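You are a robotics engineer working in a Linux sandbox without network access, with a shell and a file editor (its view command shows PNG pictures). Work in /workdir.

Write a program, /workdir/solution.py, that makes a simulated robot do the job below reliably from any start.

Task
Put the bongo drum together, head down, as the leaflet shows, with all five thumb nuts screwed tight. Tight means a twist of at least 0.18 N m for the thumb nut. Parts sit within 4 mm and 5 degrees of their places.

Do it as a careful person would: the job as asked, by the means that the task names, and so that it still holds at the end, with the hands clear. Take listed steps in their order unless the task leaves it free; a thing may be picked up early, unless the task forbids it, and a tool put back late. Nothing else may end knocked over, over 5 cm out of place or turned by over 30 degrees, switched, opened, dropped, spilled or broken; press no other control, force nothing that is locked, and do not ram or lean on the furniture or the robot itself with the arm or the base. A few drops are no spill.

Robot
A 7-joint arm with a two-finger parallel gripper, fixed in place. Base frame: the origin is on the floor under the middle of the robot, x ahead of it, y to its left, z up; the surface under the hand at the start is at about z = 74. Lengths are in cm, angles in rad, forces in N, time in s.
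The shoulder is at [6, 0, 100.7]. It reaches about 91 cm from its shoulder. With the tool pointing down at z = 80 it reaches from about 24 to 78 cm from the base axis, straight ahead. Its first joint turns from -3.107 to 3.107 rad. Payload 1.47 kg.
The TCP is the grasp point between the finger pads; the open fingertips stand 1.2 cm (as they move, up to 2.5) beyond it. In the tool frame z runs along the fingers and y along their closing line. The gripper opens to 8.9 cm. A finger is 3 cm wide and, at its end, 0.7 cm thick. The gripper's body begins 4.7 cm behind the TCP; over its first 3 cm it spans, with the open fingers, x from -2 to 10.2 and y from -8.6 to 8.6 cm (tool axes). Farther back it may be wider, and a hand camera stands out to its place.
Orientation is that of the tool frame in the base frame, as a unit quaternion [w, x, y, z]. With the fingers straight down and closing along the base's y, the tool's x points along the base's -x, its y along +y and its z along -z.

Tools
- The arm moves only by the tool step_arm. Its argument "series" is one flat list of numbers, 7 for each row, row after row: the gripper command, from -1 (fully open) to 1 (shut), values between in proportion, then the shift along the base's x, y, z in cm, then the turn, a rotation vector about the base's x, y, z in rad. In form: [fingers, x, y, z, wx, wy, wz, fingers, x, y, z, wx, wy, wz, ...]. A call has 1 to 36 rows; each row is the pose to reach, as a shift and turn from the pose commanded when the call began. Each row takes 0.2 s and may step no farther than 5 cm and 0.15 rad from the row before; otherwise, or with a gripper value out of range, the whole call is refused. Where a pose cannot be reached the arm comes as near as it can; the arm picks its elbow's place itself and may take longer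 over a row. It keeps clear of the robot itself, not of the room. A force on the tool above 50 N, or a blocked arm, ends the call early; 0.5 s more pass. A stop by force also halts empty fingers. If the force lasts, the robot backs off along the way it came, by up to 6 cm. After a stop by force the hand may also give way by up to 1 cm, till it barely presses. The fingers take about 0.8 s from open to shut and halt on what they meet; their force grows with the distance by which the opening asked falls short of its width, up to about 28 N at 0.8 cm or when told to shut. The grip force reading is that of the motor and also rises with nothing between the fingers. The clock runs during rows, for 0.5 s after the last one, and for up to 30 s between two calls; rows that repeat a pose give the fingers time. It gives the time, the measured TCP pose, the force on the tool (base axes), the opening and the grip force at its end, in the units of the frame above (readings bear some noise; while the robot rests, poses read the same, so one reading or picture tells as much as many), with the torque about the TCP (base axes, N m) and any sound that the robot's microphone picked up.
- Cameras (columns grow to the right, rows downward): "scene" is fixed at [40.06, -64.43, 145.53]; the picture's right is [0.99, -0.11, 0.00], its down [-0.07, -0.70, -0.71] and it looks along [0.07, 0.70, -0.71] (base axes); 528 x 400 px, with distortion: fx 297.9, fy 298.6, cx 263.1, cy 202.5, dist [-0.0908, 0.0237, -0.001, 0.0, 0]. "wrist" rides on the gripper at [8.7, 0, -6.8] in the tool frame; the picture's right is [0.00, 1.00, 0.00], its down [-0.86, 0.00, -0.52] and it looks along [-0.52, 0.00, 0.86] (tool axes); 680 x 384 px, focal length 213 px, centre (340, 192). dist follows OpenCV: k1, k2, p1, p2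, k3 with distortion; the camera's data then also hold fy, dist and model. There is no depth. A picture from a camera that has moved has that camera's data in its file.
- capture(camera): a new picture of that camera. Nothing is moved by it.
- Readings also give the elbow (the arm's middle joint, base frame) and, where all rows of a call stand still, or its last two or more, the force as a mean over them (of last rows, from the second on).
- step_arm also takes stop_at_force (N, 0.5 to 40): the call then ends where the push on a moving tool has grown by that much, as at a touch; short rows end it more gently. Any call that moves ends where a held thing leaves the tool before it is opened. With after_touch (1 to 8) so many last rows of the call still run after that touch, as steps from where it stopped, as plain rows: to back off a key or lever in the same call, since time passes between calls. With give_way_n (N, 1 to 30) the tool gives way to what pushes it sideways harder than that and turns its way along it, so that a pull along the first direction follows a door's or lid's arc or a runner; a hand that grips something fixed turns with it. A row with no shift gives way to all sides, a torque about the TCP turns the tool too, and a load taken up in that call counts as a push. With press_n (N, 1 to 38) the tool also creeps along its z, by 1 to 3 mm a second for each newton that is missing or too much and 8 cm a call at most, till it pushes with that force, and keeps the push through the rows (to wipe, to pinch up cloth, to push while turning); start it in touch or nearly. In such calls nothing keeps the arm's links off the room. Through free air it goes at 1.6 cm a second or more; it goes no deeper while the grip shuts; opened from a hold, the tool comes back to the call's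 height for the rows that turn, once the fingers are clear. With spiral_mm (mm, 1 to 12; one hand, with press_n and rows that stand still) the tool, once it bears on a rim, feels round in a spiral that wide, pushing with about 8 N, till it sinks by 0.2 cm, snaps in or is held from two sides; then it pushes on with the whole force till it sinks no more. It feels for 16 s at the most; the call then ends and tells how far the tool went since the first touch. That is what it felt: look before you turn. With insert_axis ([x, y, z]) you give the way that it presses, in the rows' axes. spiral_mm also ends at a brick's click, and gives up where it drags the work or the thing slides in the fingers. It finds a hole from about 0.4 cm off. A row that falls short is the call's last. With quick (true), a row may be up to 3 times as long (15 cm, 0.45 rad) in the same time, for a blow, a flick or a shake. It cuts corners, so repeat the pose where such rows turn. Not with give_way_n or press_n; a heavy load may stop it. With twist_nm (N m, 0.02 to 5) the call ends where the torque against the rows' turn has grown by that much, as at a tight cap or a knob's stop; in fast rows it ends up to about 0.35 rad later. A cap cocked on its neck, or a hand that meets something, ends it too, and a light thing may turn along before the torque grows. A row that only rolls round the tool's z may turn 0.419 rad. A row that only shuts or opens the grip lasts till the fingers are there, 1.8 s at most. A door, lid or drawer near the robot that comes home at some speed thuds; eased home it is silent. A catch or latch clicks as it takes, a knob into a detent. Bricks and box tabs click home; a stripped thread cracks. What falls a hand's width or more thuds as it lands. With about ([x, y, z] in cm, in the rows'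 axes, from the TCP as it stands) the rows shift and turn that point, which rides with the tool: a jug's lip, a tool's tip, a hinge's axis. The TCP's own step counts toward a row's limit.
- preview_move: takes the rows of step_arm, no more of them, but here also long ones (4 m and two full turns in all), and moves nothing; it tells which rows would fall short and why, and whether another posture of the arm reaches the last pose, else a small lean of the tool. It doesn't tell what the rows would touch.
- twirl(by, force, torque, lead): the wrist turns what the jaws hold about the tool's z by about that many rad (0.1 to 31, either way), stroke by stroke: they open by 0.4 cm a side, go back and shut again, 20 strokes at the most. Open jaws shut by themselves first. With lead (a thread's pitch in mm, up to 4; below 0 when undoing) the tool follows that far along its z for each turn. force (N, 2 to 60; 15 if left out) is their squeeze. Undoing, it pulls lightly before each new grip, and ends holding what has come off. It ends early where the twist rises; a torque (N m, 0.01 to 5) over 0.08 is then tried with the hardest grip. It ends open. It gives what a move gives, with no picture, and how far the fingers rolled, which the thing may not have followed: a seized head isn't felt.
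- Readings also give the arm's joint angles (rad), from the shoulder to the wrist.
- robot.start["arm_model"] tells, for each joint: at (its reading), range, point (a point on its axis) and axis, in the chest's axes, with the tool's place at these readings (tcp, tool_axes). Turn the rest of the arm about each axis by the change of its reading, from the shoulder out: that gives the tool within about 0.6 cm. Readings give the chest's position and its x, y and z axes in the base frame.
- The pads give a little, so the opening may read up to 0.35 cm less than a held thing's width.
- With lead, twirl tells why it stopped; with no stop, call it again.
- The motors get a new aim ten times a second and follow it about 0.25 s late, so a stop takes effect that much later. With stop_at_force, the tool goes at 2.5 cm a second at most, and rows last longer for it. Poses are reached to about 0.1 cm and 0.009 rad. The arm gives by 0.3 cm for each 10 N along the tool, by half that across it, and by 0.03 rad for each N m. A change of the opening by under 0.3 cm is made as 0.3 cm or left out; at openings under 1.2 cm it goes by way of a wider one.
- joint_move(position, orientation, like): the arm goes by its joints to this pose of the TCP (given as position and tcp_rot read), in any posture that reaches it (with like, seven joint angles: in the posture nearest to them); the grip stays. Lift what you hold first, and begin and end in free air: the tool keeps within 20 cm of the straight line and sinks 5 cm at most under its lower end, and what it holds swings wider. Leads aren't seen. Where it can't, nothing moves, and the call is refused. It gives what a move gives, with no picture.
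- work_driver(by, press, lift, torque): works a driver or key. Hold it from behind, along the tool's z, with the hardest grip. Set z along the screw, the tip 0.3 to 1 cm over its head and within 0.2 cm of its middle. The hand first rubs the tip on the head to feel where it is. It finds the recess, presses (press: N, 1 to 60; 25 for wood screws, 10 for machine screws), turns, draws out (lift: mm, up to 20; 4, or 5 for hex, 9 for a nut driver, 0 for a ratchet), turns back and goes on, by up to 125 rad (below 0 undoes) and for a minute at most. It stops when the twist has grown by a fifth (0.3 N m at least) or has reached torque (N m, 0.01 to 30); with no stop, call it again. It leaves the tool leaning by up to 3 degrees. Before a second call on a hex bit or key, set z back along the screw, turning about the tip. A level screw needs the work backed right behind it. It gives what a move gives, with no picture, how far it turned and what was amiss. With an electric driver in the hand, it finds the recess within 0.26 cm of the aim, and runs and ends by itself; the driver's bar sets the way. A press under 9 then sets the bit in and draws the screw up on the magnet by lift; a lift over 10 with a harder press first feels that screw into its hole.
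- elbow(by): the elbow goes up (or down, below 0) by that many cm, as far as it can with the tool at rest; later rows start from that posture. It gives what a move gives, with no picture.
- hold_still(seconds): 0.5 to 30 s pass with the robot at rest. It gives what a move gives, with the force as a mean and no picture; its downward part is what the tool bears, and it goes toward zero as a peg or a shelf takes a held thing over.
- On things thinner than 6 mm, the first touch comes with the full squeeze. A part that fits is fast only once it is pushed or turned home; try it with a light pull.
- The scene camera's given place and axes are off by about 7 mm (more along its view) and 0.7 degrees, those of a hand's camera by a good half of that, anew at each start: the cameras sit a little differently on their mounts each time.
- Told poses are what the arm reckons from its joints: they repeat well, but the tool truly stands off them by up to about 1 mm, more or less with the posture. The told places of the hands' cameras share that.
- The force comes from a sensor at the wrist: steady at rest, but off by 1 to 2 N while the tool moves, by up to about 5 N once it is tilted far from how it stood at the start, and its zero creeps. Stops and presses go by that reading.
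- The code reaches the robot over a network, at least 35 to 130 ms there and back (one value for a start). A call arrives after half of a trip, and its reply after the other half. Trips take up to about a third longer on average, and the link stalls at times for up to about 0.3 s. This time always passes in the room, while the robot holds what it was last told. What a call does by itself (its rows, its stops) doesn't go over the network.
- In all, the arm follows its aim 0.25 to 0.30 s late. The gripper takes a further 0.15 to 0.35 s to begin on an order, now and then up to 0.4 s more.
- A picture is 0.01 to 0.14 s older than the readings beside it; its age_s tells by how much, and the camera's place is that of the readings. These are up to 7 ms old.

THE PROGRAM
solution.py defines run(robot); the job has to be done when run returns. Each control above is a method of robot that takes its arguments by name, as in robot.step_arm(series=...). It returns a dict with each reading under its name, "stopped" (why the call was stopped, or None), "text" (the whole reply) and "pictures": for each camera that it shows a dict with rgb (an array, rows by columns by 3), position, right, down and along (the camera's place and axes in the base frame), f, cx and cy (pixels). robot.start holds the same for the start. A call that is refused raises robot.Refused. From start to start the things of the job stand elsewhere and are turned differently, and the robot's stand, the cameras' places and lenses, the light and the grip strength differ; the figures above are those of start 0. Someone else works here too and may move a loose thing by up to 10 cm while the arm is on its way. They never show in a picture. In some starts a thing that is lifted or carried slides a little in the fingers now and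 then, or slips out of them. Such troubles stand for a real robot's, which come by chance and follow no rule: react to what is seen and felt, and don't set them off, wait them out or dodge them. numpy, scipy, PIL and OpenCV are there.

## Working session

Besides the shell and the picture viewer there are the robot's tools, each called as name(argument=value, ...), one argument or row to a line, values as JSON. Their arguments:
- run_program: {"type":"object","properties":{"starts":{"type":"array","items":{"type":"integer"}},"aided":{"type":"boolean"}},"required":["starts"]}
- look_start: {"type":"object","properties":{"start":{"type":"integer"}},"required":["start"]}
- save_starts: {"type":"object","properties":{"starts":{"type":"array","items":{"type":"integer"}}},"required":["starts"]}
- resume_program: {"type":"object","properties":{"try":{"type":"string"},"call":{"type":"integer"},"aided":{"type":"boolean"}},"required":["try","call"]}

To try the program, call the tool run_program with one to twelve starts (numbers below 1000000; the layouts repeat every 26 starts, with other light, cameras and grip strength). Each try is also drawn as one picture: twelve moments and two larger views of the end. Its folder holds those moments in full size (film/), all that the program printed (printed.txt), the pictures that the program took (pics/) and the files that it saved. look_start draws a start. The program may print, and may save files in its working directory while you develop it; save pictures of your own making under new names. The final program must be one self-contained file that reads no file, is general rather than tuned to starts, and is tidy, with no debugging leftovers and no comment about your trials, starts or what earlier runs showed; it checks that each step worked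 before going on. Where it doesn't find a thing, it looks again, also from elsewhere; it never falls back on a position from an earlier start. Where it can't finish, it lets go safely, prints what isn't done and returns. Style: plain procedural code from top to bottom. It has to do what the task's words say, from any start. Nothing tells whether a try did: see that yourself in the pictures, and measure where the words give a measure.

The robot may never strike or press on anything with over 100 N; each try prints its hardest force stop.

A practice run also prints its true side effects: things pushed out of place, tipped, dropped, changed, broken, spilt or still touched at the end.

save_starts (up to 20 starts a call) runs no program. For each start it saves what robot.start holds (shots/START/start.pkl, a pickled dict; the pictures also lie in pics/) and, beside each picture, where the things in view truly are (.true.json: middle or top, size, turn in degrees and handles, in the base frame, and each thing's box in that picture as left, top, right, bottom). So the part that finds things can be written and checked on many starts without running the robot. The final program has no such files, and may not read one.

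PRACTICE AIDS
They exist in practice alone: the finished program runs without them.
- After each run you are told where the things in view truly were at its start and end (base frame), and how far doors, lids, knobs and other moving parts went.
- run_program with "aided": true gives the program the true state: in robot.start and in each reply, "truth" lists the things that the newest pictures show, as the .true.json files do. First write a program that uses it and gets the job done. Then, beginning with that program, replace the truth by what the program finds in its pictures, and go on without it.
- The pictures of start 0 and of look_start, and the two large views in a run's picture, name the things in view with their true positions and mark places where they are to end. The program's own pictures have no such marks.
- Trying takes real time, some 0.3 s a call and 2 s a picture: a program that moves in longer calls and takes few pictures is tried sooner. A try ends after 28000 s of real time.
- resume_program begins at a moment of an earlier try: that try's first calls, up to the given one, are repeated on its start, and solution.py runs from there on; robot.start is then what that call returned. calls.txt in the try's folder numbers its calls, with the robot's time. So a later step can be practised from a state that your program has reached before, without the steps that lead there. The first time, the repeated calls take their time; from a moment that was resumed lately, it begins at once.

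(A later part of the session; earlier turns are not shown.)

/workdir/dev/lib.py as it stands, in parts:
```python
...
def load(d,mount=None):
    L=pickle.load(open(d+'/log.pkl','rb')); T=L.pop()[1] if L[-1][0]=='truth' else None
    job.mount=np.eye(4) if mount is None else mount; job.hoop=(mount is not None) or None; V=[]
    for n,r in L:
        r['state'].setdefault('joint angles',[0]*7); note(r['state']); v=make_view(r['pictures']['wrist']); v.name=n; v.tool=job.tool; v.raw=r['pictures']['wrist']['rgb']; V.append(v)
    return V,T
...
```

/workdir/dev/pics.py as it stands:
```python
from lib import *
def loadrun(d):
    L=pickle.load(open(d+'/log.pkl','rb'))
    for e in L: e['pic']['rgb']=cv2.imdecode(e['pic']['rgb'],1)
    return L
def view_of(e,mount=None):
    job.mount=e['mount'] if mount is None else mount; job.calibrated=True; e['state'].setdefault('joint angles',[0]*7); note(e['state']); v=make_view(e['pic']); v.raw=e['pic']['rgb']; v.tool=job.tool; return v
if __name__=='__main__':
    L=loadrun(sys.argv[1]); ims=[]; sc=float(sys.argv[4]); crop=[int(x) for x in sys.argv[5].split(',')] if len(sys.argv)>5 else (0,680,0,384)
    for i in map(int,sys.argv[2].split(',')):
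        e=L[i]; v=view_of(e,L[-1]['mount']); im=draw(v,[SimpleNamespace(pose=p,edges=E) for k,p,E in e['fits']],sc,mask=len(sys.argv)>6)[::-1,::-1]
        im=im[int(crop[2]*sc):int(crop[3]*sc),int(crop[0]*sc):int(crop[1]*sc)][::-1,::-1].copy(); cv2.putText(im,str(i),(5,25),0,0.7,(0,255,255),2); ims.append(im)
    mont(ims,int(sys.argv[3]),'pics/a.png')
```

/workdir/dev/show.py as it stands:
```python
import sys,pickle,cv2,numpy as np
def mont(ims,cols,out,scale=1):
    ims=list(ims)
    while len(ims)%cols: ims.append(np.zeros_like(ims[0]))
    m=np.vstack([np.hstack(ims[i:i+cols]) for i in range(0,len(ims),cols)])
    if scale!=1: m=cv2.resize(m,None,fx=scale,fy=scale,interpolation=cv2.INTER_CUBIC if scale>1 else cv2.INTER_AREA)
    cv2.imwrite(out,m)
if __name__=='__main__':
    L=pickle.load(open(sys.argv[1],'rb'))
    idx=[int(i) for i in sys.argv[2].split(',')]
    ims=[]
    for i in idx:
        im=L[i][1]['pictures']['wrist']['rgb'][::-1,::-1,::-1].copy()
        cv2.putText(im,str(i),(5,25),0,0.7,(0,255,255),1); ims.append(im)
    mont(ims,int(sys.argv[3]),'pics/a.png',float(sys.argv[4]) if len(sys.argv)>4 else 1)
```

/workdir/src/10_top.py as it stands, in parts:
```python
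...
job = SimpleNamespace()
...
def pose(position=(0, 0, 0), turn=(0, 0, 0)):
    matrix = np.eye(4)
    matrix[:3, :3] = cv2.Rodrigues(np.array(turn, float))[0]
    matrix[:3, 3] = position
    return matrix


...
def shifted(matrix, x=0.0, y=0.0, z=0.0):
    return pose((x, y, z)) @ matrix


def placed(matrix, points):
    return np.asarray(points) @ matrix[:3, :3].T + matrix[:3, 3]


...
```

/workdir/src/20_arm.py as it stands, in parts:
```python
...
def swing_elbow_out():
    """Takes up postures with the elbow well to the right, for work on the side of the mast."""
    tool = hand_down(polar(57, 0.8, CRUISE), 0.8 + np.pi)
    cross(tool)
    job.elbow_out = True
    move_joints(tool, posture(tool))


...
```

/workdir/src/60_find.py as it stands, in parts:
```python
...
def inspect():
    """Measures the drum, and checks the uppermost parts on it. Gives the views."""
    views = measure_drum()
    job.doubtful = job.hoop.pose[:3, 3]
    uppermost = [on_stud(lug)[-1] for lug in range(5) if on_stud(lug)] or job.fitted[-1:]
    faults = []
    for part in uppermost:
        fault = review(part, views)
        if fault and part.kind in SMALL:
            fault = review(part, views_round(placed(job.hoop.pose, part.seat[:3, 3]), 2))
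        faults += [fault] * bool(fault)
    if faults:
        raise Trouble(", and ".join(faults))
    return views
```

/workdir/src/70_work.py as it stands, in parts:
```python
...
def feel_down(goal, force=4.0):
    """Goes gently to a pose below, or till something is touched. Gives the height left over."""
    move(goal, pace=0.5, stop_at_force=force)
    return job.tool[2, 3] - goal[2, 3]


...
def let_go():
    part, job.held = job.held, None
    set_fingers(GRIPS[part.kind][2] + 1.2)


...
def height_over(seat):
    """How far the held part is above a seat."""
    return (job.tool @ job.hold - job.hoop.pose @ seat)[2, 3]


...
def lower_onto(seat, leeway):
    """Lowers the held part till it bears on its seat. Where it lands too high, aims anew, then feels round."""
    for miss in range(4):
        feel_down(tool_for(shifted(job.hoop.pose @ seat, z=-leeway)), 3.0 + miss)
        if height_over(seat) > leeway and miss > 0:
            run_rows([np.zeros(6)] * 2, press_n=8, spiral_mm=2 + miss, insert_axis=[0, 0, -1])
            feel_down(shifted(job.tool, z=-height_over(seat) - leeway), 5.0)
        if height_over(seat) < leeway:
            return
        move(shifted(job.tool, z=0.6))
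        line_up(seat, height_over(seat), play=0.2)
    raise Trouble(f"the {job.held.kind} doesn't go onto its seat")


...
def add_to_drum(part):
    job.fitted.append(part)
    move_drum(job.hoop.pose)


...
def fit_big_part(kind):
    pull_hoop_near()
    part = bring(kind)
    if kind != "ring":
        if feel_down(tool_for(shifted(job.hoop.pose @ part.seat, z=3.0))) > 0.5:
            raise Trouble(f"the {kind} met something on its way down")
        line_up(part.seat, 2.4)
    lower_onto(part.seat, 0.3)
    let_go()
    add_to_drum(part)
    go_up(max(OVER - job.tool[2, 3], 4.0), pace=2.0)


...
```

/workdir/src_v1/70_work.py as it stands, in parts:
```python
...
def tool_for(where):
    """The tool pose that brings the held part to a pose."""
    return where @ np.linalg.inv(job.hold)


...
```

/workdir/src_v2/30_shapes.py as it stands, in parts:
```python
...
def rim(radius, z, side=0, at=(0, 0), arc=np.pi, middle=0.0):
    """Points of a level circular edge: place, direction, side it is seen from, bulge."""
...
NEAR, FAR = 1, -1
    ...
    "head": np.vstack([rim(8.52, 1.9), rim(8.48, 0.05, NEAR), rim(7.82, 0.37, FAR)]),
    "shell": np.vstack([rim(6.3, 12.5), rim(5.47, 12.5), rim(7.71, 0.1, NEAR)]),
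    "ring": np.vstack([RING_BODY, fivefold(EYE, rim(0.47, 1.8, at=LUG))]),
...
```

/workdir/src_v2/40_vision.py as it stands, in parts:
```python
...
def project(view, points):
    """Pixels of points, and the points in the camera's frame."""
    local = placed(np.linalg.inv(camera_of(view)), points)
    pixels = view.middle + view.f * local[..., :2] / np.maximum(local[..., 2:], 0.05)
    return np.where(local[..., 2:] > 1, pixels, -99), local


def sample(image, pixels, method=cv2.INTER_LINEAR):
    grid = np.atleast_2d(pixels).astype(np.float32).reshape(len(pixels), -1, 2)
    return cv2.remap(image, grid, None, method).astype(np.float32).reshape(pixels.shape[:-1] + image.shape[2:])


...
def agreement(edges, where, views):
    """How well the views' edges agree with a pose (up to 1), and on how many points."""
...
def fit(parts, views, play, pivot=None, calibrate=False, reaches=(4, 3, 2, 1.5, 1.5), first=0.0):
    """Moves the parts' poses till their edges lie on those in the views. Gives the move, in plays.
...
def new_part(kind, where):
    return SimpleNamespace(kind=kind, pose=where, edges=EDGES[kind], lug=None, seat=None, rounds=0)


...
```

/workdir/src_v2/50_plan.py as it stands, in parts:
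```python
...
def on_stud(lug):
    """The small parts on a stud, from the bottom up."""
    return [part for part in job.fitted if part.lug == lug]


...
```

```bash
cd /workdir && sed -i 's/polar(57, 0.8, CRUISE)/polar(59, 0.8, CRUISE)/' src/20_arm.py && cat dev/t21.py dev/t20.py && dev/lg 016_start0 60 135 190 | cut -c1-190 | head -130
```

```text
# shell: final offset in the tool frame against the last in-hand fit
from lib import *
for d in sys.argv[1:]:
    L=pickle.load(open(d+'/log.pkl','rb')); last=None
    for e in L:
        F={f[0]:f[1] for f in e['fits']}
        if e['held'] and e['held'][0]=='shell' and 'shell' in F and 'hoop' in F: note(e['state']); last=(job.tool,F['shell'],F['hoop'],e['truth'])
        if 'measure' in e['where'] and 'shell' in F and last:
            T,S,H,tr=last; R=T[:3,:3].T; t=[t for t in tr if t['name']=='drum shell'][0]
            print(d[-7:],'side %.0f'%np.sign((R@(S-T)[:3,3])[1]),'final top',(R@(placed(F['shell'],(0,0,12.5))-F['hoop'][:3,3]-(0,0,13.4)))[:2].round(2),'mid',(R@(placed(F['shell'],(0,0,6.25))-F['hoop'][:3,3]-(0,0,7.15)))[:2].round(2),'fit tilt',np.degrees(R@np.r_[S[:2,2],0])[:2].round(1),'true tilt',t['tilt'],'mid err',(R@(placed(S,(0,0,6.25))-t['centre'])).round(2)); break
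# shell top offset from the drum's axis (3-view fit), and how the ring went on
from lib import *
import re
for d in sys.argv[1:]:
    L=pickle.load(open(d+'/log.pkl','rb')); txt=open(d+'/out.txt').read(); s=d[-7:]
    for e in L:
        F={f[0]:f[1] for f in e['fits']}
        if 'measure' in e['where'] and 'hoop' in F:
            for k,h in (('head',1.9),('shell',12.5)):
                if k in F: s+=' | %s %s'%(k,(placed(F[k],(0,0,h))-F['hoop'][:3,3])[:2].round(2)); s+=' bottom %s'%(F[k]-F['hoop'])[:2,3].round(2) if k=='shell' else ''
    part=txt[txt.find("'fit_big_part', 'ring'"):txt.find("'fit_spacer'")]
    print(s,'ring stops',re.findall(r"lower_onto>feel_down>move .*? t [\d.]+ \[[-\d.]+, [-\d.]+, ([\d.]+)\]",part)[:5])
60 PIC 22 >measure_drum>views_round>look
61 joint ure_drum>views_round>cross t 96.6 [47.09, 29.76, 96.0] F [-0.2, -0.1, -0.1] w 8.88 q [0.61, 0.13, 0.02, 1.9, -0.0, 1.11, -2.1] 
62 PIC 23 >measure_drum>views_round>look
 fitW hoop 3 at [47.1 29.75 74.] tilt [-0. -0.] d [-0.01 -0.01 0.] [0. -0. -0.1] agree [0.77 978.]
===== ('fit_big_part', 'head') after call 62 real 216
63 >take>close_on>set_fingers t 99.9 [47.09, 29.76, 95.98] F [-0.1, -0.1, -0.2] w 3.04 q [0.61, 0.13, 0.02, 1.9, -0.0, 1.11, -2.1] 
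64 joint >fetch>take>close_on>cross t 102.1 [12.08, 33.93, 96.6] F [0.2, 0.2, -0.2] w 3.04 q [1.34, -0.5, -0.01, 2.53, 0.12, 1.02, -1.01] 
65 PIC 24 tch>take>close_on>confirm>look
 fitW head 1 at [18.08 39.54 74.] tilt [0. -0.] d [-0.04 0.06 -0.] [0. 0. -0.] agree [0.87 159.]
66 >take>close_on>travel>move <8N> t 109.2 [12.18, 33.93, 81.44] F [0.1, 0.1, 0.0] w 3.04 q [1.37, -0.16, -0.01, 2.75, 0.24, 0.49, -1.13] 
67 PIC 25 tch>take>close_on>confirm>look
 fitW head 1 at [18.14 39.53 74.] tilt [0. -0.] d [0.06 -0.01 0.] [0. -0. 0.] agree [0.84 138.]
68 g>fetch>take>close_on>move t 110.4 [12.17, 33.99, 80.35] F [0.0, 0.1, -0.2] w 3.04 q [1.38, -0.12, -0.01, 2.75, 0.26, 0.45, -1.15] 
69 ke>close_on>feel_down>move <4.0N> t 112.5 [12.09, 33.96, 77.38] F [0.1, 0.2, 0.0] w 3.04 q [1.4, -0.02, -0.01, 2.76, 0.36, 0.32, -1.23] 
70 >take>close_on>set_fingers t 113.8 [12.09, 33.96, 77.39] F [0.1, -0.2, 0.3] w 0.72 q [1.4, -0.02, -0.01, 2.76, 0.36, 0.32, -1.23] 
71 part>bring>fetch>take>move t 115.3 [12.07, 33.93, 81.39] F [0.0, 0.2, -1.0] w 0.72 q [1.36, -0.16, -0.0, 2.75, 0.25, 0.48, -1.14] 
72 PIC 26 ing>fetch>take>check_hold>look
 fitW head 1 at [18.09 39.48 77.99] tilt [0.1 0.1] d [-0.03 -0.02 0.01] [0. 0.1 0.] agree [0.8 129.] hold [-0.19 8.19 3.39]
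73 art>bring>carry>go_up>move t 118.3 [12.13, 34.01, 96.72] F [0.1, 0.1, -0.8] w 0.72 q [1.34, -0.49, -0.01, 2.53, 0.13, 1.03, -1.01] 
74 joint big_part>bring>carry>cross t 119.8 [39.52, 32.64, 96.66] F [-0.2, 0.3, -0.9] w 0.72 q [0.76, -0.1, -0.01, 2.18, 0.07, 0.92, -0.45] 
75 PIC 27 >bring>line_up>check_hold>look
 fitW head 1 at [47.15 29.72 93.25] tilt [-0. -0.2] d [-0.03 0.04 -0.06] [0.3 0.1 0.1] agree [0.84 129.] hold [-0.17 8.15 3.45]
 fitW hoop 1 at [47.1 29.76 74.] tilt [-0. -0.] d [0. 0.01 0.] [0. -0. -0.] agree [0.54 106.]
76 ig_part>bring>line_up>move t 121.5 [39.4, 32.76, 95.12] F [0.0, 0.0, -0.8] w 0.72 q [0.76, -0.08, -0.0, 2.21, 0.07, 0.88, -0.45] 
77 it_big_part>feel_down>move <4.0N> t 128.1 [39.43, 32.72, 80.97] F [0.0, 0.0, -0.8] w 0.72 q [0.74, 0.18, 0.02, 2.37, 0.1, 0.46, -0.49] 
78 PIC 28 g_part>line_up>check_hold>look
 fitW head 1 at [47.1 29.79 77.61] tilt [0.1 0.2] d [0.04 0.02 0.02] [-0.1 0.3 0.2] agree [0.87 130.] hold [-0.14 8.18 3.43]
 fitW hoop 1 at [47.11 29.72 74.] tilt [-0. -0.] d [0.01 -0.03 -0.] [0. 0. 0.] agree [0.49 36.]
79 fit_big_part>line_up>move t 129.9 [39.51, 32.62, 80.37] F [0.0, 0.0, -0.9] w 0.72 q [0.74, 0.2, 0.02, 2.38, 0.12, 0.44, -0.51] 
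80 >lower_onto>feel_down>move <3.0N> t 132.0 [39.5, 32.77, 77.98] F [-0.3, -0.5, 0.7] w 0.76 q [0.74, 0.26, 0.02, 2.37, 0.1, 0.37, -0.49] stopped in row 7: TOUCH 
81 ig_part>let_go>set_fingers t 133.2 [39.48, 32.77, 77.97] F [0.0, 0.0, -0.1] w 1.84 q [0.74, 0.26, 0.02, 2.37, 0.1, 0.37, -0.49] 
82 fit_big_part>go_up>move t 136.0 [39.52, 32.76, 95.98] F [0.0, 0.1, -0.1] w 1.84 q [0.73, -0.09, 0.03, 2.2, 0.06, 0.9, -0.44] 
83 joint ure_drum>views_round>cross t 138.7 [47.1, 29.73, 95.99] F [0.0, 0.0, 0.0] w 1.84 q [0.63, 0.13, -0.0, 1.9, 0.0, 1.11, -2.1] 
84 PIC 29 >measure_drum>views_round>look
85 joint ure_drum>views_round>cross t 141.9 [47.13, 29.69, 96.02] F [0.1, 0.1, -0.1] w 1.84 q [0.7, 0.13, -0.08, 1.9, 0.01, 1.11, -0.01] 
86 PIC 30 >measure_drum>views_round>look
87 joint ure_drum>views_round>cross t 145.2 [47.11, 29.72, 96.0] F [-0.1, 0.1, 0.0] w 1.84 q [0.68, 0.13, -0.05, 1.9, 0.01, 1.11, 2.09] 
88 PIC 31 >measure_drum>views_round>look
 fitW hoop 3 at [47.1 29.74 74.] tilt [-0. -0.] d [-0.01 0.02 0.] [0. 0. 0.1] agree [0.75 658.]
 fitW head 3 at [47.08 29.76 74.62] tilt [0. -0.2] d [-0.02 0.02 0.02] [0.2 0. -0.] agree [0.84 500.]
===== ('fit_big_part', 'shell') after call 88 real 270
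89 >take>close_on>set_fingers t 148.1 [47.11, 29.73, 96.0] F [-0.1, 0.1, 0.0] w 3.36 q [0.68, 0.13, -0.05, 1.9, 0.01, 1.11, 2.09] 
90 joint >fetch>take>close_on>cross t 150.8 [36.14, 49.0, 105.41] F [-0.2, 0.0, 0.0] w 3.36 q [0.99, 0.38, 0.09, 1.29, -0.13, 1.5, 0.38] 
91 PIC 32 tch>take>close_on>confirm>look
 fitW shell 1 at [32.41 53.35 74.] tilt [-0. -0.] d [0.03 -0.03 -0.] [0. 0. 0.] agree [0.89 160.]
92 >take>close_on>travel>move <8N> t 158.0 [36.26, 48.77, 90.24] F [-0.1, 0.0, -0.1] w 3.36 q [0.96, 0.43, 0.1, 1.65, -0.15, 1.1, 0.42] 
93 PIC 33 tch>take>close_on>confirm>look
 fitW shell 1 at [32.33 53.31 74.] tilt [-0. -0.] d [-0.08 -0.04 0.] [0. -0. 0.] agree [0.85 129.]
94 g>fetch>take>close_on>move t 159.2 [36.08, 48.89, 89.13] F [-0.3, 0.1, 0.0] w 3.36 q [0.97, 0.45, 0.1, 1.66, -0.16, 1.08, 0.44] 
95 ke>close_on>feel_down>move <4.0N> t 161.2 [36.13, 48.91, 86.19] F [-0.2, 0.0, 0.0] w 3.36 q [0.97, 0.48, 0.1, 1.7, -0.17, 1.0, 0.45] 
96 >take>close_on>set_fingers t 162.6 [36.17, 48.91, 86.2] F [-1.3, 0.0, 0.0] w 1.2 q [0.97, 0.48, 0.1, 1.7, -0.16, 1.0, 0.44] 
97 part>bring>fetch>take>move t 164.2 [36.15, 48.89, 90.2] F [-0.3, 0.2, -3.3] w 1.2 q [0.96, 0.43, 0.1, 1.65, -0.15, 1.1, 0.43] 
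98 PIC 34 ing>fetch>take>check_hold>look
 fitW shell 1 at [32.52 53.22 78.05] tilt [-0.2 0.2] d [0.2 -0.06 0.06] [-0.1 -0.2 -0.5] agree [0.75 103.] hold [-0.01 -6.82 11.54]
99 art>bring>carry>go_up>move t 166.9 [36.2, 48.93, 105.5] F [-0.2, 0.0, -3.3] w 1.2 q [0.96, 0.38, 0.12, 1.28, -0.14, 1.51, 0.39] 
100 joint big_part>bring>carry>cross t 169.0 [50.89, 25.64, 105.44] F [-0.2, -0.1, -3.1] w 1.2 q [0.59, 0.11, -0.03, 1.66, -0.09, 1.35, -0.16] 
101 PIC 35 >bring>line_up>check_hold>look
 fitW shell 1 at [47. 29.82 93.23] tilt [-0.1 0.1] d [-0.06 -0.03 -0.07] [-0. -0.1 0.4] agree [0.71 104.] hold [-0.08 -6.84 11.61]
 fitW hoop 1 at [47.09 29.73 74.] tilt [-0. -0.] d [-0.02 -0.01 -0.] [0. -0. 0.] agree [0.63 71.]
102 ig_part>bring>line_up>move t 171.5 [51.1, 25.41, 103.85] F [-0.1, 0.0, -3.3] w 1.2 q [0.58, 0.11, -0.03, 1.71, -0.09, 1.3, -0.16] 
103 it_big_part>feel_down>move <4.0N> t 177.9 [50.98, 25.47, 90.14] F [-0.1, 0.1, -2.9] w 1.2 q [0.49, 0.22, 0.07, 1.97, -0.13, 0.94, -0.1] 
104 PIC 36 g_part>line_up>check_hold>look
 fitW shell 1 at [47.02 29.62 77.93] tilt [0.2 0.5] d [-0.05 -0.05 -0.01] [-0.3 0.1 0.1] agree [0.74 103.] hold [-0.15 -6.84 11.62]
 fitW hoop 1 at [47.08 29.72 74.] tilt [-0. -0.] d [-0. -0.01 -0.] [0. -0. 0.] agree [0.7 86.]
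105 fit_big_part>line_up>move t 179.6 [51.01, 25.49, 89.52] F [-0.2, 0.0, -2.9] w 1.2 q [0.48, 0.22, 0.07, 2.0, -0.13, 0.91, -0.11] 
106 >lower_onto>feel_down>move <3.0N> t 181.6 [50.99, 25.51, 87.12] F [-0.1, 0.4, -2.2] w 1.2 q [0.48, 0.25, 0.06, 2.02, -0.13, 0.85, -0.1] stopped in row 7: TOUCH 
107 ig_part>let_go>set_fingers t 183.3 [50.98, 25.51, 87.12] F [0.0, 0.0, -0.1] w 2.04 q [0.48, 0.25, 0.06, 2.02, -0.13, 0.85, -0.1] 
108 fit_big_part>go_up>move t 185.2 [50.98, 25.49, 96.02] F [-0.1, 0.1, -0.2] w 2.04 q [0.48, 0.14, 0.08, 1.89, -0.11, 1.08, -0.13] 
109 joint ure_drum>views_round>cross t 188.2 [47.12, 29.77, 96.01] F [0.1, 0.0, -0.1] w 2.04 q [0.5, 0.14, 0.14, 1.9, -0.02, 1.11, -2.08] 
110 PIC 37 >measure_drum>views_round>look
111 joint ure_drum>views_round>cross t 191.4 [47.09, 29.73, 96.0] F [0.0, 0.2, -0.1] w 2.04 q [0.58, 0.13, 0.04, 1.9, -0.0, 1.11, 0.0] 
112 PIC 38 >measure_drum>views_round>look
113 joint ure_drum>views_round>cross t 194.7 [47.07, 29.74, 95.99] F [0.0, 0.0, -0.1] w 2.04 q [0.67, 0.13, -0.05, 1.91, 0.01, 1.1, 2.09] 
114 PIC 39 >measure_drum>views_round>look
 fitW hoop 3 at [47.09 29.72 74.] tilt [-0. -0.] d [0.01 0. 0.] [-0. 0. -0.] agree [0.66 467.]
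 fitW shell 3 at [47.13 29.73 74.92] tilt [0.5 0.5] d [0.04 0. 0.02] [-0.5 0.5 -0.] agree [0.81 378.]
===== ('fit_big_part', 'ring') after call 114 real 326
115 >take>close_on>set_fingers t 197.5 [47.06, 29.75, 95.98] F [-0.1, 0.1, -0.2] w 3.96 q [0.67, 0.13, -0.05, 1.91, 0.01, 1.1, 2.09] 
116 joint >fetch>take>close_on>cross t 201.5 [60.62, 18.31, 95.98] F [-0.1, 0.0, -0.1] w 3.96 q [0.29, 0.37, 0.04, 1.58, -0.01, 1.2, -0.74] 
117 PIC 40 tch>take>close_on>confirm>look
 fitW ring 1 at [66.17 15.22 74.] tilt [0. -0.] d [-0.02 -0.02 -0.] [0. -0. -0.1] agree [0.71 491.]
118 >take>close_on>travel>move <8N> t 208.9 [60.54, 18.18, 80.74] F [-0.2, 0.0, 0.0] w 3.96 q [0.29, 0.54, 0.04, 1.78, -0.03, 0.82, -0.74] 
119 PIC 41 tch>take>close_on>confirm>look
 fitW ring 1 at [66.18 15.16 74.] tilt [0. -0.] d [0.01 -0.06 -0.] [0. 0. 0.1] agree [0.77 370.]
120 g>fetch>take>close_on>move t 210.3 [60.58, 18.08, 79.71] F [-0.2, 0.1, 0.0] w 3.96 q [0.28, 0.56, 0.04, 1.78, -0.03, 0.8, -0.74] 
121 ke>close_on>feel_down>move <4.0N> t 212.5 [60.62, 18.2, 76.66] F [-0.1, 0.2, -0.1] w 3.96 q [0.31, 0.62, 0.01, 1.79, -0.01, 0.74, -0.75] 
122 >take>close_on>set_fingers t 213.9 [60.64, 18.21, 76.69] F [0.5, -0.7, 0.2] w 1.84 q [0.3, 0.62, 0.02, 1.79, -0.0, 0.73, -0.76] 
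123 part>bring>fetch>take>move t 215.3 [60.6, 18.17, 80.65] F [-0.1, 0.1, -3.0] w 1.84 q [0.3, 0.54, 0.02, 1.78, -0.01, 0.82, -0.75] 
124 PIC 42 ing>fetch>take>check_hold>look
 fitW ring 1 at [66.16 15.17 77.96] tilt [-0.2 0.2] d [0.02 0.07 -0.01] [0.1 -0.2 0.5] agree [0.8 248.] hold [-0.03 6.32 2.68]
125 art>bring>carry>go_up>move t 218.4 [60.62, 18.2, 96.11] F [-0.1, -0.1, -3.1] w 1.84 q [0.29, 0.36, 0.03, 1.59, -0.01, 1.19, -0.75] 
126 joint big_part>bring>carry>cross t 220.5 [40.9, 30.43, 96.05] F [-0.1, 0.0, -3.1] w 1.84 q [0.64, -0.01, 0.08, 2.07, 0.0, 1.08, -0.75] 
127 PIC 43 >bring>line_up>check_hold>look
 fitW ring 1 at [47.15 29.69 93.35] tilt [-0.1 0.4] d [-0.02 -0. 0.01] [-0.1 -0. 0.2] agree [0.76 246.] hold [-0.03 6.3 2.67]
 fitW hoop 1 at [47.09 29.73 74.] tilt [-0. -0.] d [0. 0. 0.] [-0. -0. -0.] agree [0.76 92.]
128 ig_part>bring>line_up>move t 222.8 [40.87, 30.45, 94.41] F [-0.2, 0.1, -3.2] w 1.84 q [0.63, 0.0, 0.08, 2.11, 0.02, 1.03, -0.76] 
129 PIC 44 >bring>line_up>check_hold>look
 fitW ring 1 at [47.14 29.73 91.66] tilt [0.1 -0.2] d [0.03 -0.02 -0.03] [-0. 0. -0.2] agree [0.77 250.] hold [-0.06 6.33 2.7]
 fitW hoop 1 at [47.09 29.73 74.] tilt [-0. -0.] d [0.01 -0. 0.] [0. 0. -0.] agree [0.71 69.]
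130 ig_part>bring>line_up>move t 224.9 [40.81, 30.43, 93.9] F [0.0, 0.0, -2.9] w 1.84 q [0.63, 0.0, 0.08, 2.12, 0.02, 1.02, -0.76] 
131 >lower_onto>feel_down>move <3.0N> t 227.7 [40.8, 30.49, 89.92] F [-0.7, -0.1, -1.9] w 1.84 q [0.63, 0.06, 0.09, 2.18, 0.01, 0.9, -0.75] stopped in row 11: TOUCH 
132 t_big_part>lower_onto>move t 229.4 [40.76, 30.43, 90.51] F [1.7, 0.0, -3.6] w 1.84 q [0.63, 0.04, 0.09, 2.18, 0.01, 0.92, -0.75] 
133 PIC 45 r_onto>line_up>check_hold>look
 fitW ring 1 at [47.03 29.72 87.79] tilt [0.2 -0.] d [-0. 0.01 0.03] [-0.1 0.1 -0.1] agree [0.64 249.] hold [-0.04 6.33 2.67]
 fitW hoop 1 at [47.1 29.73 74.] tilt [-0. -0.] d [0.01 0. 0.] [-0. -0. 0.1] agree [0.57 17.]
134 rt>lower_onto>line_up>move t 231.5 [40.82, 30.44, 90.46] F [-0.2, 0.2, -3.0] w 1.84 q [0.63, 0.05, 0.09, 2.17, 0.0, 0.92, -0.75] 
135 >lower_onto>feel_down>move <4.0N> t 232.8 [40.85, 30.48, 89.94] F [-0.5, 0.2, -2.0] w 1.84 q [0.63, 0.06, 0.09, 2.18, 0.0, 0.9, -0.75] stopped in row 3: TOUCH 
```

```bash
cd /workdir && python dev/t21.py runs/016_start{0,4,6,8,11,12,15,17,19,24,25}; python dev/pics.py runs/016_start0 35,36 1 2
```

```text
_start0 side -1 final top [0.18 0.  ] mid [0.11 0.01] fit tilt [ 0.5 -0.2] true tilt 0 mid err [-0.13 -0.09  0.01]
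_start4 side 1 final top [ 0.18 -0.19] mid [ 0.11 -0.18] fit tilt [ 0.1 -0.3] true tilt 0 mid err [-0.12  0.08 -0.13]
_start6 side 1 final top [ 0.18 -0.13] mid [ 0.11 -0.1 ] fit tilt [0.1 0.1] true tilt 0 mid err [-0.07  0.01 -0.03]
_start8 side -1 final top [ 0.01 -0.03] mid [-0.02  0.01] fit tilt [0.  0.2] true tilt 0 mid err [ 0.12 -0.01 -0.02]
start11 side -1 final top [0.16 0.02] mid [0.1 0.1] fit tilt [-0.4 -0. ] true tilt 0 mid err [-0.1  -0.11 -0.06]
start12 side -1 final top [ 0.01 -0.1 ] mid [ 0.05 -0.1 ] fit tilt [-0.7 -0.9] true tilt 1 mid err [-0.13  0.1  -0.04]
start15 side -1 final top [ 0.16 -0.04] mid [0.13 0.01] fit tilt [-0.2 -0.3] true tilt 0 mid err [ 0.03  0.15 -0.05]
start17 side -1 final top [0.13 0.09] mid [0.05 0.11] fit tilt [-0.1  0. ] true tilt 1 mid err [-0.11 -0.08  0.04]
start19 side -1 final top [ 0.07 -0.07] mid [ 0.01 -0.04] fit tilt [-0.1 -0.1] true tilt 0 mid err [ 0.06  0.05 -0.01]
start24 side -1 final top [ 0.14 -0.03] mid [ 0.17 -0.07] fit tilt [ 0.1 -0.3] true tilt 0 mid err [-0.03  0.15 -0.07]
start25 side -1 final top [ 0.13 -0.04] mid [ 0.08 -0.01] fit tilt [-0.3  0.1] true tilt 0 mid err [-0.1   0.05 -0.06]
```

View /workdir/pics/a.png

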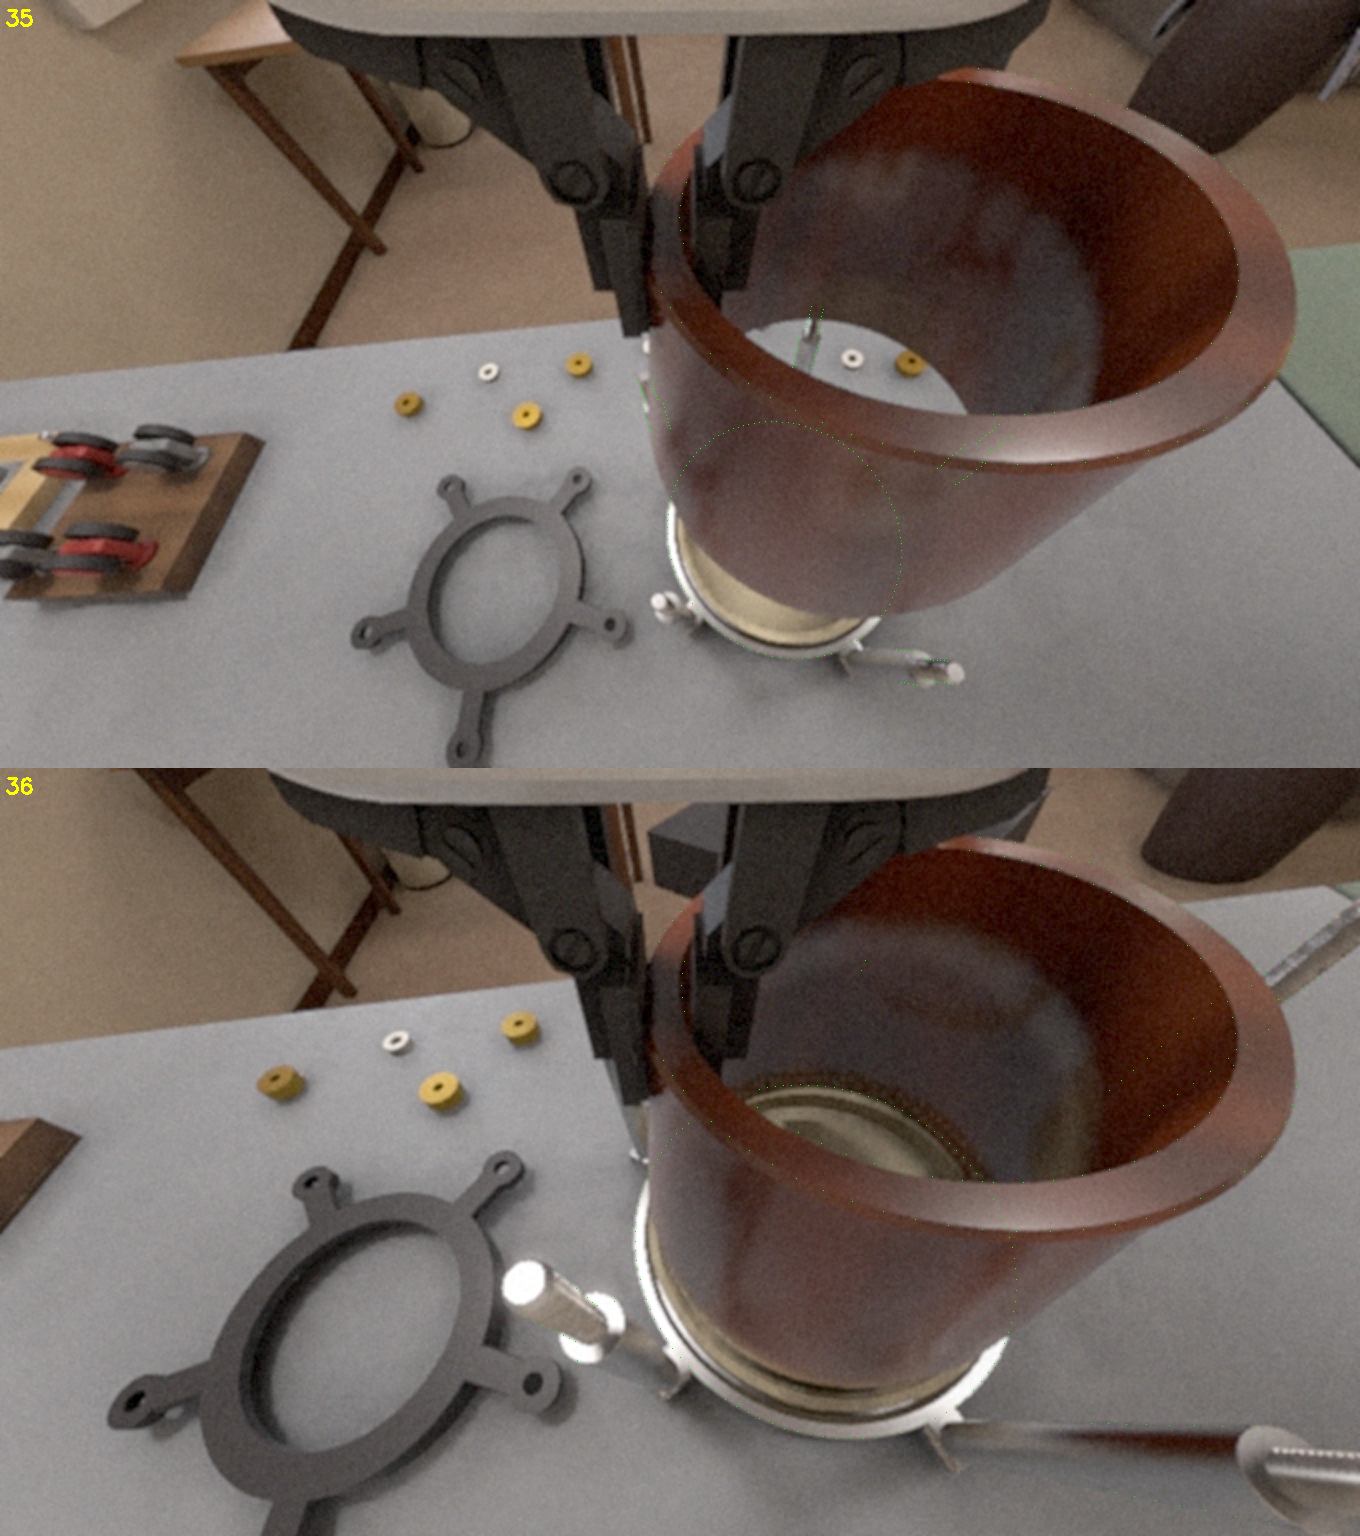

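```bash
cd /workdir && cat > dev/t24.py <<'E'
# in-hand shell fit: bias for some variants of the model
from lib import *
from pics import view_of
D=[]
for d in sys.argv[1:]:
    L=pickle.load(open(d+'/log.pkl','rb'))
    H=[e for e in L if e['held'] and e['held'][0]=='shell' and any(f[0]=='shell' for f in e['fits'])][-3:]
    # truth of the axis, corrected by the mean offset of the hoop's fit: use truth directly
    for e in H:
        e['pic']['rgb']=cv2.imdecode(e['pic']['rgb'],1); t=[t for t in e['truth'] if t['name']=='drum shell']
        if t: D.append((view_of(e),e['mount'],[f[1] for f in e['fits'] if f[0]=='shell'][0],np.array(t[0]['centre'])))
    del L
for ro,ri,rb,zb in ((6.3,5.47,7.71,.1),(6.3,5.47,7.6,.1),(6.3,5.47,7.5,.1),(6.3,5.47,7.8,.1),(6.25,5.47,7.71,.1),(6.3,5.52,7.71,.1),(6.25,5.42,7.71,.1),(6.35,5.52,7.71,.1),(6.25,5.5,7.6,.1)):
    E=[]
    for v,m,P,c in D:
        job.mount=m; p=new_part('shell',P); p.edges=np.vstack([rim(ro,12.5),rim(ri,12.5),rim(rb,zb,NEAR)])
        for _ in range(2): fit([p],[v],(0.3,0.1,0.4,0.05,0.05,0.05),v.tool@pose((0,0,2)),reaches=(2,1.5,1.5))
        R=v.tool[:3,:3].T; s=np.sign((R@(p.pose-v.tool)[:3,3])[1]); e=R@(placed(p.pose,(0,0,6.25))-c); tl=np.degrees(R@np.r_[p.pose[:2,2],0])
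        E.append((e[0],e[1]*s,e[2],tl[0],tl[1]*s,agreement(p.edges,p.pose,[v])[0]))
    print((ro,ri,rb,zb),len(E),np.mean(E,0).round(3),np.std(E,0).round(2))
E
python dev/t24.py runs/016_start{0,4,6,8,11,12,15,17,19,24,25}
```

```text
(6.3, 5.47, 7.71, 0.1) 33 [-0.042 -0.003 -0.038  0.027  0.428  0.732] [0.07 0.08 0.06 0.3  0.51 0.04]
(6.3, 5.47, 7.6, 0.1) 33 [-0.041 -0.003 -0.038  0.023  0.427  0.731] [0.07 0.08 0.06 0.3  0.52 0.04]
(6.3, 5.47, 7.5, 0.1) 33 [-0.041 -0.003 -0.038  0.024  0.426  0.729] [0.07 0.08 0.06 0.31 0.52 0.04]
(6.3, 5.47, 7.8, 0.1) 33 [-0.042 -0.003 -0.038  0.027  0.428  0.732] [0.07 0.08 0.06 0.3  0.51 0.04]
(6.25, 5.47, 7.71, 0.1) 33 [-0.009 -0.017 -0.048 -0.079  0.071  0.804] [0.07 0.08 0.06 0.3  0.45 0.04]
(6.3, 5.52, 7.71, 0.1) 33 [-0.077  0.023  0.    -0.104  0.081  0.808] [0.07 0.07 0.06 0.31 0.46 0.04]
(6.25, 5.42, 7.71, 0.1) 33 [-0.026 -0.018 -0.057  0.128  0.215  0.694] [0.07 0.08 0.06 0.3  0.53 0.06]
(6.35, 5.52, 7.71, 0.1) 33 [-0.091  0.032  0.009 -0.046  0.315  0.736] [0.08 0.08 0.06 0.34 0.52 0.05]
(6.25, 5.5, 7.6, 0.1) 33 [-0.022 -0.012 -0.035 -0.137  0.022  0.808] [0.07 0.07 0.06 0.31 0.43 0.04]
```

```bash
cd /workdir && python - <<'E'
p='src/30_shapes.py'; s=open(p).read()
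s=s.replace("rim(6.3, 12.5), rim(5.47, 12.5)","rim(6.26, 12.5), rim(5.49, 12.5)")
open(p,'w').write(s)
p='src/70_work.py'; s=open(p).read()
s=s.replace('''"""Lowers the held part till it bears on its seat. Where it lands too high, aims anew, then feels round."""''','''"""Lowers the held part to within `leeway` of its seat. Where it lands too high, aims anew, then feels round."""''')
s=s.replace("feel_down(tool_for(shifted(job.hoop.pose @ seat, z=-leeway)), 3.0 + miss)","feel_down(tool_for(shifted(job.hoop.pose @ seat, z=-0.35)), 3.0 + miss)")
s=s.replace("z=-height_over(seat) - leeway), 5.0)","z=-height_over(seat) - 0.35), 5.0)")
s=s.replace('''    lower_onto(part.seat, 0.3)
    let_go()
    add_to_drum(part)
    go_up''','''    # The finger inside the ring may land on the shell's rim; the ring then slides the rest of the way.
    lower_onto(part.seat, 1.15 if kind == "ring" else 0.3)
    let_go()
    add_to_drum(part)
    go_up''')
open(p,'w').write(s)
p='src/60_find.py'; s=open(p).read()
s=s.replace('''    uppermost = [on_stud(lug)[-1] for lug in range(5) if on_stud(lug)] or job.fitted[-1:]
''','''    uppermost = [on_stud(lug)[-1] for lug in range(5) if on_stud(lug)] or job.fitted[-1:]
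    if any(np.linalg.norm((part.pose - job.hoop.pose)[:2, 3]) < 8 for part in job.loose):
        uppermost = []
''')
open(p,'w').write(s)
E
python dev/tr.py runs/016_start24 nut 470 560; echo; python dev/tr.py runs/016_start4 nut 370 560; echo;  python dev/tr.py runs/016_start8 nut 470 520; echo; python dev/tr.py runs/016_start25 nut 360 480; python dev/tr.py runs/016_start25 spacer 190 340
```

```text
119 473 [((-0.6, 64.7, 89.7), 0), ((1.2, 45.0, 89.7), 0), ((11.3, 62.0, 89.7), 0), ((12.5, 49.8, 89.7), 0), ((58.8, 44.6, 78.8), 1)]
120 478 [((16.7, 62.1, 75.3), 90)]

108 371 [((23.4, -22.9, 74.7), 0), ((24.9, -9.3, 74.7), 0), ((34.1, -30.2, 74.7), 0), ((34.2, -4.9, 74.7), 0), ((58.5, -16.9, 89.7), 0)]
109 376 [((23.3, -22.9, 78.8), 0)]
143 497 [((24.7, -9.1, 74.7), 0), ((27.3, -10.2, 78.7), 180), ((46.2, -1.4, 89.7), 0), ((47.1, -21.2, 89.7), 0), ((58.6, -16.9, 89.7), 0)]
144 501 [((57.7, -4.7, 94.1), 178)]
145 503 [((57.7, -4.6, 92.5), 178)]
146 507 [((57.7, -4.8, 92.3), 178)]
147 518 [((46.3, -1.5, 89.7), 0), ((58.1, -4.8, 89.7), 180), ((58.6, -17.0, 89.7), 0)]
151 531 [((24.7, -9.1, 78.7), 0)]
152 534 [((33.0, -38.3, 94.0), 1)]
153 543 [((33.0, -38.4, 74.7), 0)]
154 548 [((33.0, -38.5, 78.7), 0)]
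155 551 [((39.7, -11.8, 94.1), 1)]
156 553 [((39.7, -11.7, 92.5), 1)]
157 557 [((39.7, -11.6, 92.1), 1)]

128 475 [((4.4, 66.8, 89.7), 0), ((7.5, 41.3, 74.7), 0), ((9.5, 47.7, 89.7), 0), ((16.6, 66.2, 89.7), 0), ((19.8, 54.4, 89.7), 0)]
132 492 [((10.6, 44.8, 74.7), 180)]

105 362 [((24.3, -18.8, 74.7), 0), ((25.3, -47.5, 74.7), 0), ((41.1, -28.8, 74.7), 0)]
106 364 [((29.1, -53.6, 74.7), 0), ((32.2, -32.1, 74.7), 0)]
109 375 [((25.3, -47.5, 78.8), 1)]
110 380 [((25.3, -47.3, 74.7), 0)]
118 402 [((29.0, -53.6, 78.8), 1)]
119 406 [((52.6, -13.7, 93.9), 0)]
120 408 [((52.6, -13.7, 92.5), 1)]
121 412 [((52.6, -13.7, 92.1), 1)]
122 424 [((53.1, -13.0, 89.7), 0)]
126 437 [((25.3, -47.3, 78.8), 1)]
135 464 [((25.3, -47.5, 78.7), 1)]
136 468 [((33.8, -8.3, 94.0), 1)]
137 470 [((34.1, -8.1, 92.4), 0)]
59 190 [((23.6, -36.1, 74.4), 0), ((52.6, -13.7, 88.5), 0)]
61 203 [((23.4, -36.0, 74.4), 0), ((28.0, -58.8, 74.4), 0), ((31.0, -48.2, 74.4), 0), ((31.8, -65.5, 74.4), 0)]
69 224 [((31.1, -48.1, 78.5), 0)]
70 228 [((45.3, -4.0, 93.7), 0)]
71 230 [((45.4, -3.9, 92.2), 0)]
72 234 [((45.3, -4.0, 91.7), 5)]
73 243 [((45.2, -4.0, 88.5), 0), ((52.6, -13.8, 88.5), 0)]
77 257 [((31.8, -65.5, 78.4), 0)]
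78 261 [((33.6, -7.9, 93.7), 0)]
79 263 [((33.7, -7.9, 92.1), 0)]
80 267 [((33.7, -8.0, 91.8), 4)]
81 274 [((33.7, -8.0, 88.5), 0)]
85 287 [((23.4, -36.0, 78.5), 0)]
86 290 [((34.0, -20.2, 93.7), 0)]
87 292 [((34.0, -20.1, 92.2), 0)]
88 296 [((34.0, -20.2, 91.8), 1)]
89 305 [((33.9, -20.2, 88.5), 0)]
```

```bash
cd /workdir && python - <<'E'
import pickle,numpy as np
L=pickle.load(open('runs/016_start4/log.pkl','rb'))
for i in range(108,145):
    e=L[i]; print(i,e['n'],e['where'][-22:],None if e['truth'] is None else [(tuple(np.round(t['centre'],1).tolist()),t['tilt']) for t in e['truth'] if 'nut' in t['name'] and t['centre'][2]<89 and t['centre'][0]<33.9])
E
dev/lg 016_start4 376 392 200; dev/lg 016_start4 433 437
```

```text
108 371 >close_on>confirm>look [((23.4, -22.9, 74.7), 0), ((24.9, -9.3, 74.7), 0)]
109 376 h>take>check_hold>look [((23.3, -22.9, 78.8), 0), ((24.9, -9.3, 74.7), 0)]
110 381 cover>views_round>look []
111 383 cover>views_round>look []
112 385 cover>views_round>look []
113 387 cover>views_round>look []
114 389 _drum>views_round>look []
115 391 _drum>views_round>look []
116 393 _drum>views_round>look []
117 397 >close_on>confirm>look []
118 402 h>take>check_hold>look []
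119 405 ine_up>check_hold>look []
120 407 ine_up>check_hold>look []
121 411 ine_up>check_hold>look []
122 423 _drum>views_round>look []
123 425 _drum>views_round>look []
124 427 _drum>views_round>look []
125 431 >close_on>confirm>look []
126 436 h>take>check_hold>look []
127 442 cover>views_round>look []
128 444 cover>views_round>look []
129 446 cover>views_round>look []
130 448 cover>views_round>look []
131 450 _drum>views_round>look []
132 452 _drum>views_round>look []
133 454 _drum>views_round>look []
134 458 >close_on>confirm>look []
135 463 h>take>check_hold>look []
136 466 ine_up>check_hold>look []
137 468 ine_up>check_hold>look []
138 472 ine_up>check_hold>look []
139 484 _drum>views_round>look []
140 486 _drum>views_round>look []
141 488 _drum>views_round>look []
142 492 >close_on>confirm>look []
143 497 h>take>check_hold>look [((27.3, -10.2, 78.7), 180), ((24.7, -9.1, 74.7), 0)]
144 501 ine_up>check_hold>look [((24.7, -9.1, 74.7), 0)]
376 PIC 109 ing>fetch>take>check_hold>look
 fit nut 1 at [23.29 -22.88 78.01] tilt [0.8 -1.1] d [-0.05 0.04 0.01] [1.1 0.8 0.] agree [0.82 57.] hold [-0.05 0.01 2.73]
377 nut>bring>carry>go_up>move t 814.1 [23.25, -22.96, 96.05] F [0.3, 0.4, -0.7] w 2.6 q [-1.31, -0.68, 0.32, 2.62, 0.22, 1.18, -0.22] 
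378 joint fit_nut>bring>carry>cross t 815.5 [30.77, -19.73, 96.77] F [3.7, 3.0, -0.9] w 0.0 q [-0.98, -0.56, 0.25, 2.54, 0.17, 1.15, -0.16] like [-0.04, -0.24, -0.0, 2.32, 0.01, 1.04, 0.0] the held th
TROUBLE the nut has slipped from the fingers fit_nut>bring>carry>cross>note
===== ('recover',) after call 378 real 1230
379 recover>set_fingers t 816.8 [30.39, -20.01, 96.8] F [0.2, 0.3, -0.3] w 2.0 q [-0.99, -0.56, 0.25, 2.54, 0.17, 1.15, -0.16] 
380 joint recover>views_round>cross t 820.5 [30.76, -19.74, 95.99] F [0.4, 0.3, -0.2] w 2.0 q [-0.44, -0.54, -0.21, 2.55, -0.12, 1.12, 2.46] 
381 PIC 110 recover>views_round>look
382 joint recover>views_round>cross t 823.2 [30.8, -19.74, 95.98] F [0.3, 0.4, -0.4] w 2.0 q [-0.4, -0.54, -0.24, 2.55, -0.14, 1.13, 0.91] 
383 PIC 111 recover>views_round>look
384 joint recover>views_round>cross t 825.9 [30.77, -19.73, 95.99] F [0.5, 0.2, -0.2] w 2.0 q [-0.39, -0.54, -0.25, 2.55, -0.14, 1.13, -0.66] 
385 PIC 112 recover>views_round>look
386 joint recover>views_round>cross t 828.6 [30.81, -19.69, 96.02] F [0.4, 0.2, -0.3] w 2.0 q [-0.4, -0.54, -0.24, 2.55, -0.13, 1.13, -2.24] 
387 PIC 113 recover>views_round>look
388 joint ure_drum>views_round>cross t 831.0 [49.68, -11.43, 96.11] F [0.5, 0.3, -0.3] w 2.0 q [-0.18, -0.05, -0.07, 2.12, -0.0, 1.08, -2.09] 
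389 PIC 114 >measure_drum>views_round>look
390 joint ure_drum>views_round>cross t 835.0 [49.77, -11.31, 96.02] F [0.5, 0.2, -0.3] w 2.0 q [-0.22, -0.05, -0.03, 2.12, 0.0, 1.07, -0.0] 
391 PIC 115 >measure_drum>views_round>look
392 joint ure_drum>views_round>cross t 838.3 [49.73, -11.33, 95.96] F [0.9, 0.2, -0.6] w 2.0 q [-0.26, -0.05, 0.0, 2.12, 0.0, 1.07, 2.09] 
433 ke>close_on>feel_down>move <4.0N> t 1068.5 [34.23, -4.97, 76.74] F [0.3, 0.0, 0.0] w 4.39 q [-0.15, -0.13, -0.02, 2.9, 0.01, 0.37, -1.87] 
434 >take>close_on>set_fingers t 1070.5 [34.24, -4.97, 76.75] F [0.5, -0.1, 0.1] w 2.81 q [-0.15, -0.14, -0.02, 2.9, 0.01, 0.37, -1.87] 
435 _nut>bring>fetch>take>move t 1071.9 [34.19, -4.97, 80.77] F [0.1, 0.0, -0.8] w 2.81 q [-0.16, -0.3, -0.02, 2.88, -0.01, 0.56, -1.85] 
436 PIC 126 ing>fetch>take>check_hold>look
 fit nut 1 at [34.2 -5. 78.03] tilt [0.4 0.8] d [0.01 -0.01 0.01] [-0.5 -0. 0.] agree [0.83 61.] hold [-0.03 0.01 2.74]
437 nut>bring>carry>go_up>move t 1073.2 [34.17, -4.98, 88.75] F [0.5, 0.0, -0.3] w 0.0 q [-0.18, -0.55, 0.0, 2.78, 0.0, 0.9, -1.86] stopped in row 4: the held thing left the tool 
TROUBLE the nut has slipped from the fingers ut>bring>carry>go_up>move>note
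===== ('recover',) after call 437 real 1707
```

```bash
cd /workdir && cat > dev/t25.py <<'E'
# crops round a spot in the pictures of a run: t25.py run x y from to
from lib import *
from pics import view_of
ims=[]
for d,x,y,a,b in (('016_start4',27.3,-10.2,381,497),('016_start8',10.6,44.8,490,510),('016_start24',16.7,62.1,477,492)):
    L=pickle.load(open('runs/'+d+'/log.pkl','rb')); row=[]
    for i,e in enumerate(L):
        if not a<=e['n']<=b: continue
        e['pic']['rgb']=cv2.imdecode(e['pic']['rgb'],1); v=view_of(e); px,loc=project(v,np.array([[x,y,74.8]]))
        if sample(v.open,px)[0]>0.9 and np.linalg.norm(loc)<48:
            im=cv2.getRectSubPix(v.raw[:,:,::-1].copy(),(50,50),tuple(map(float,px[0]))); im=cv2.resize(im,None,fx=4,fy=4,interpolation=cv2.INTER_CUBIC)[::-1,::-1].copy()
            cv2.putText(im,'%d d%.0f'%(i,np.linalg.norm(loc)),(3,15),0,0.5,(0,255,255)); row.append(im)
    row=row[:4]+row[4:][-3:]; ims+=row+[row[0]*0]*(7-len(row))
mont(ims,7,'pics/a.png')
E
python dev/t25.py
```

```text
(no output)
```

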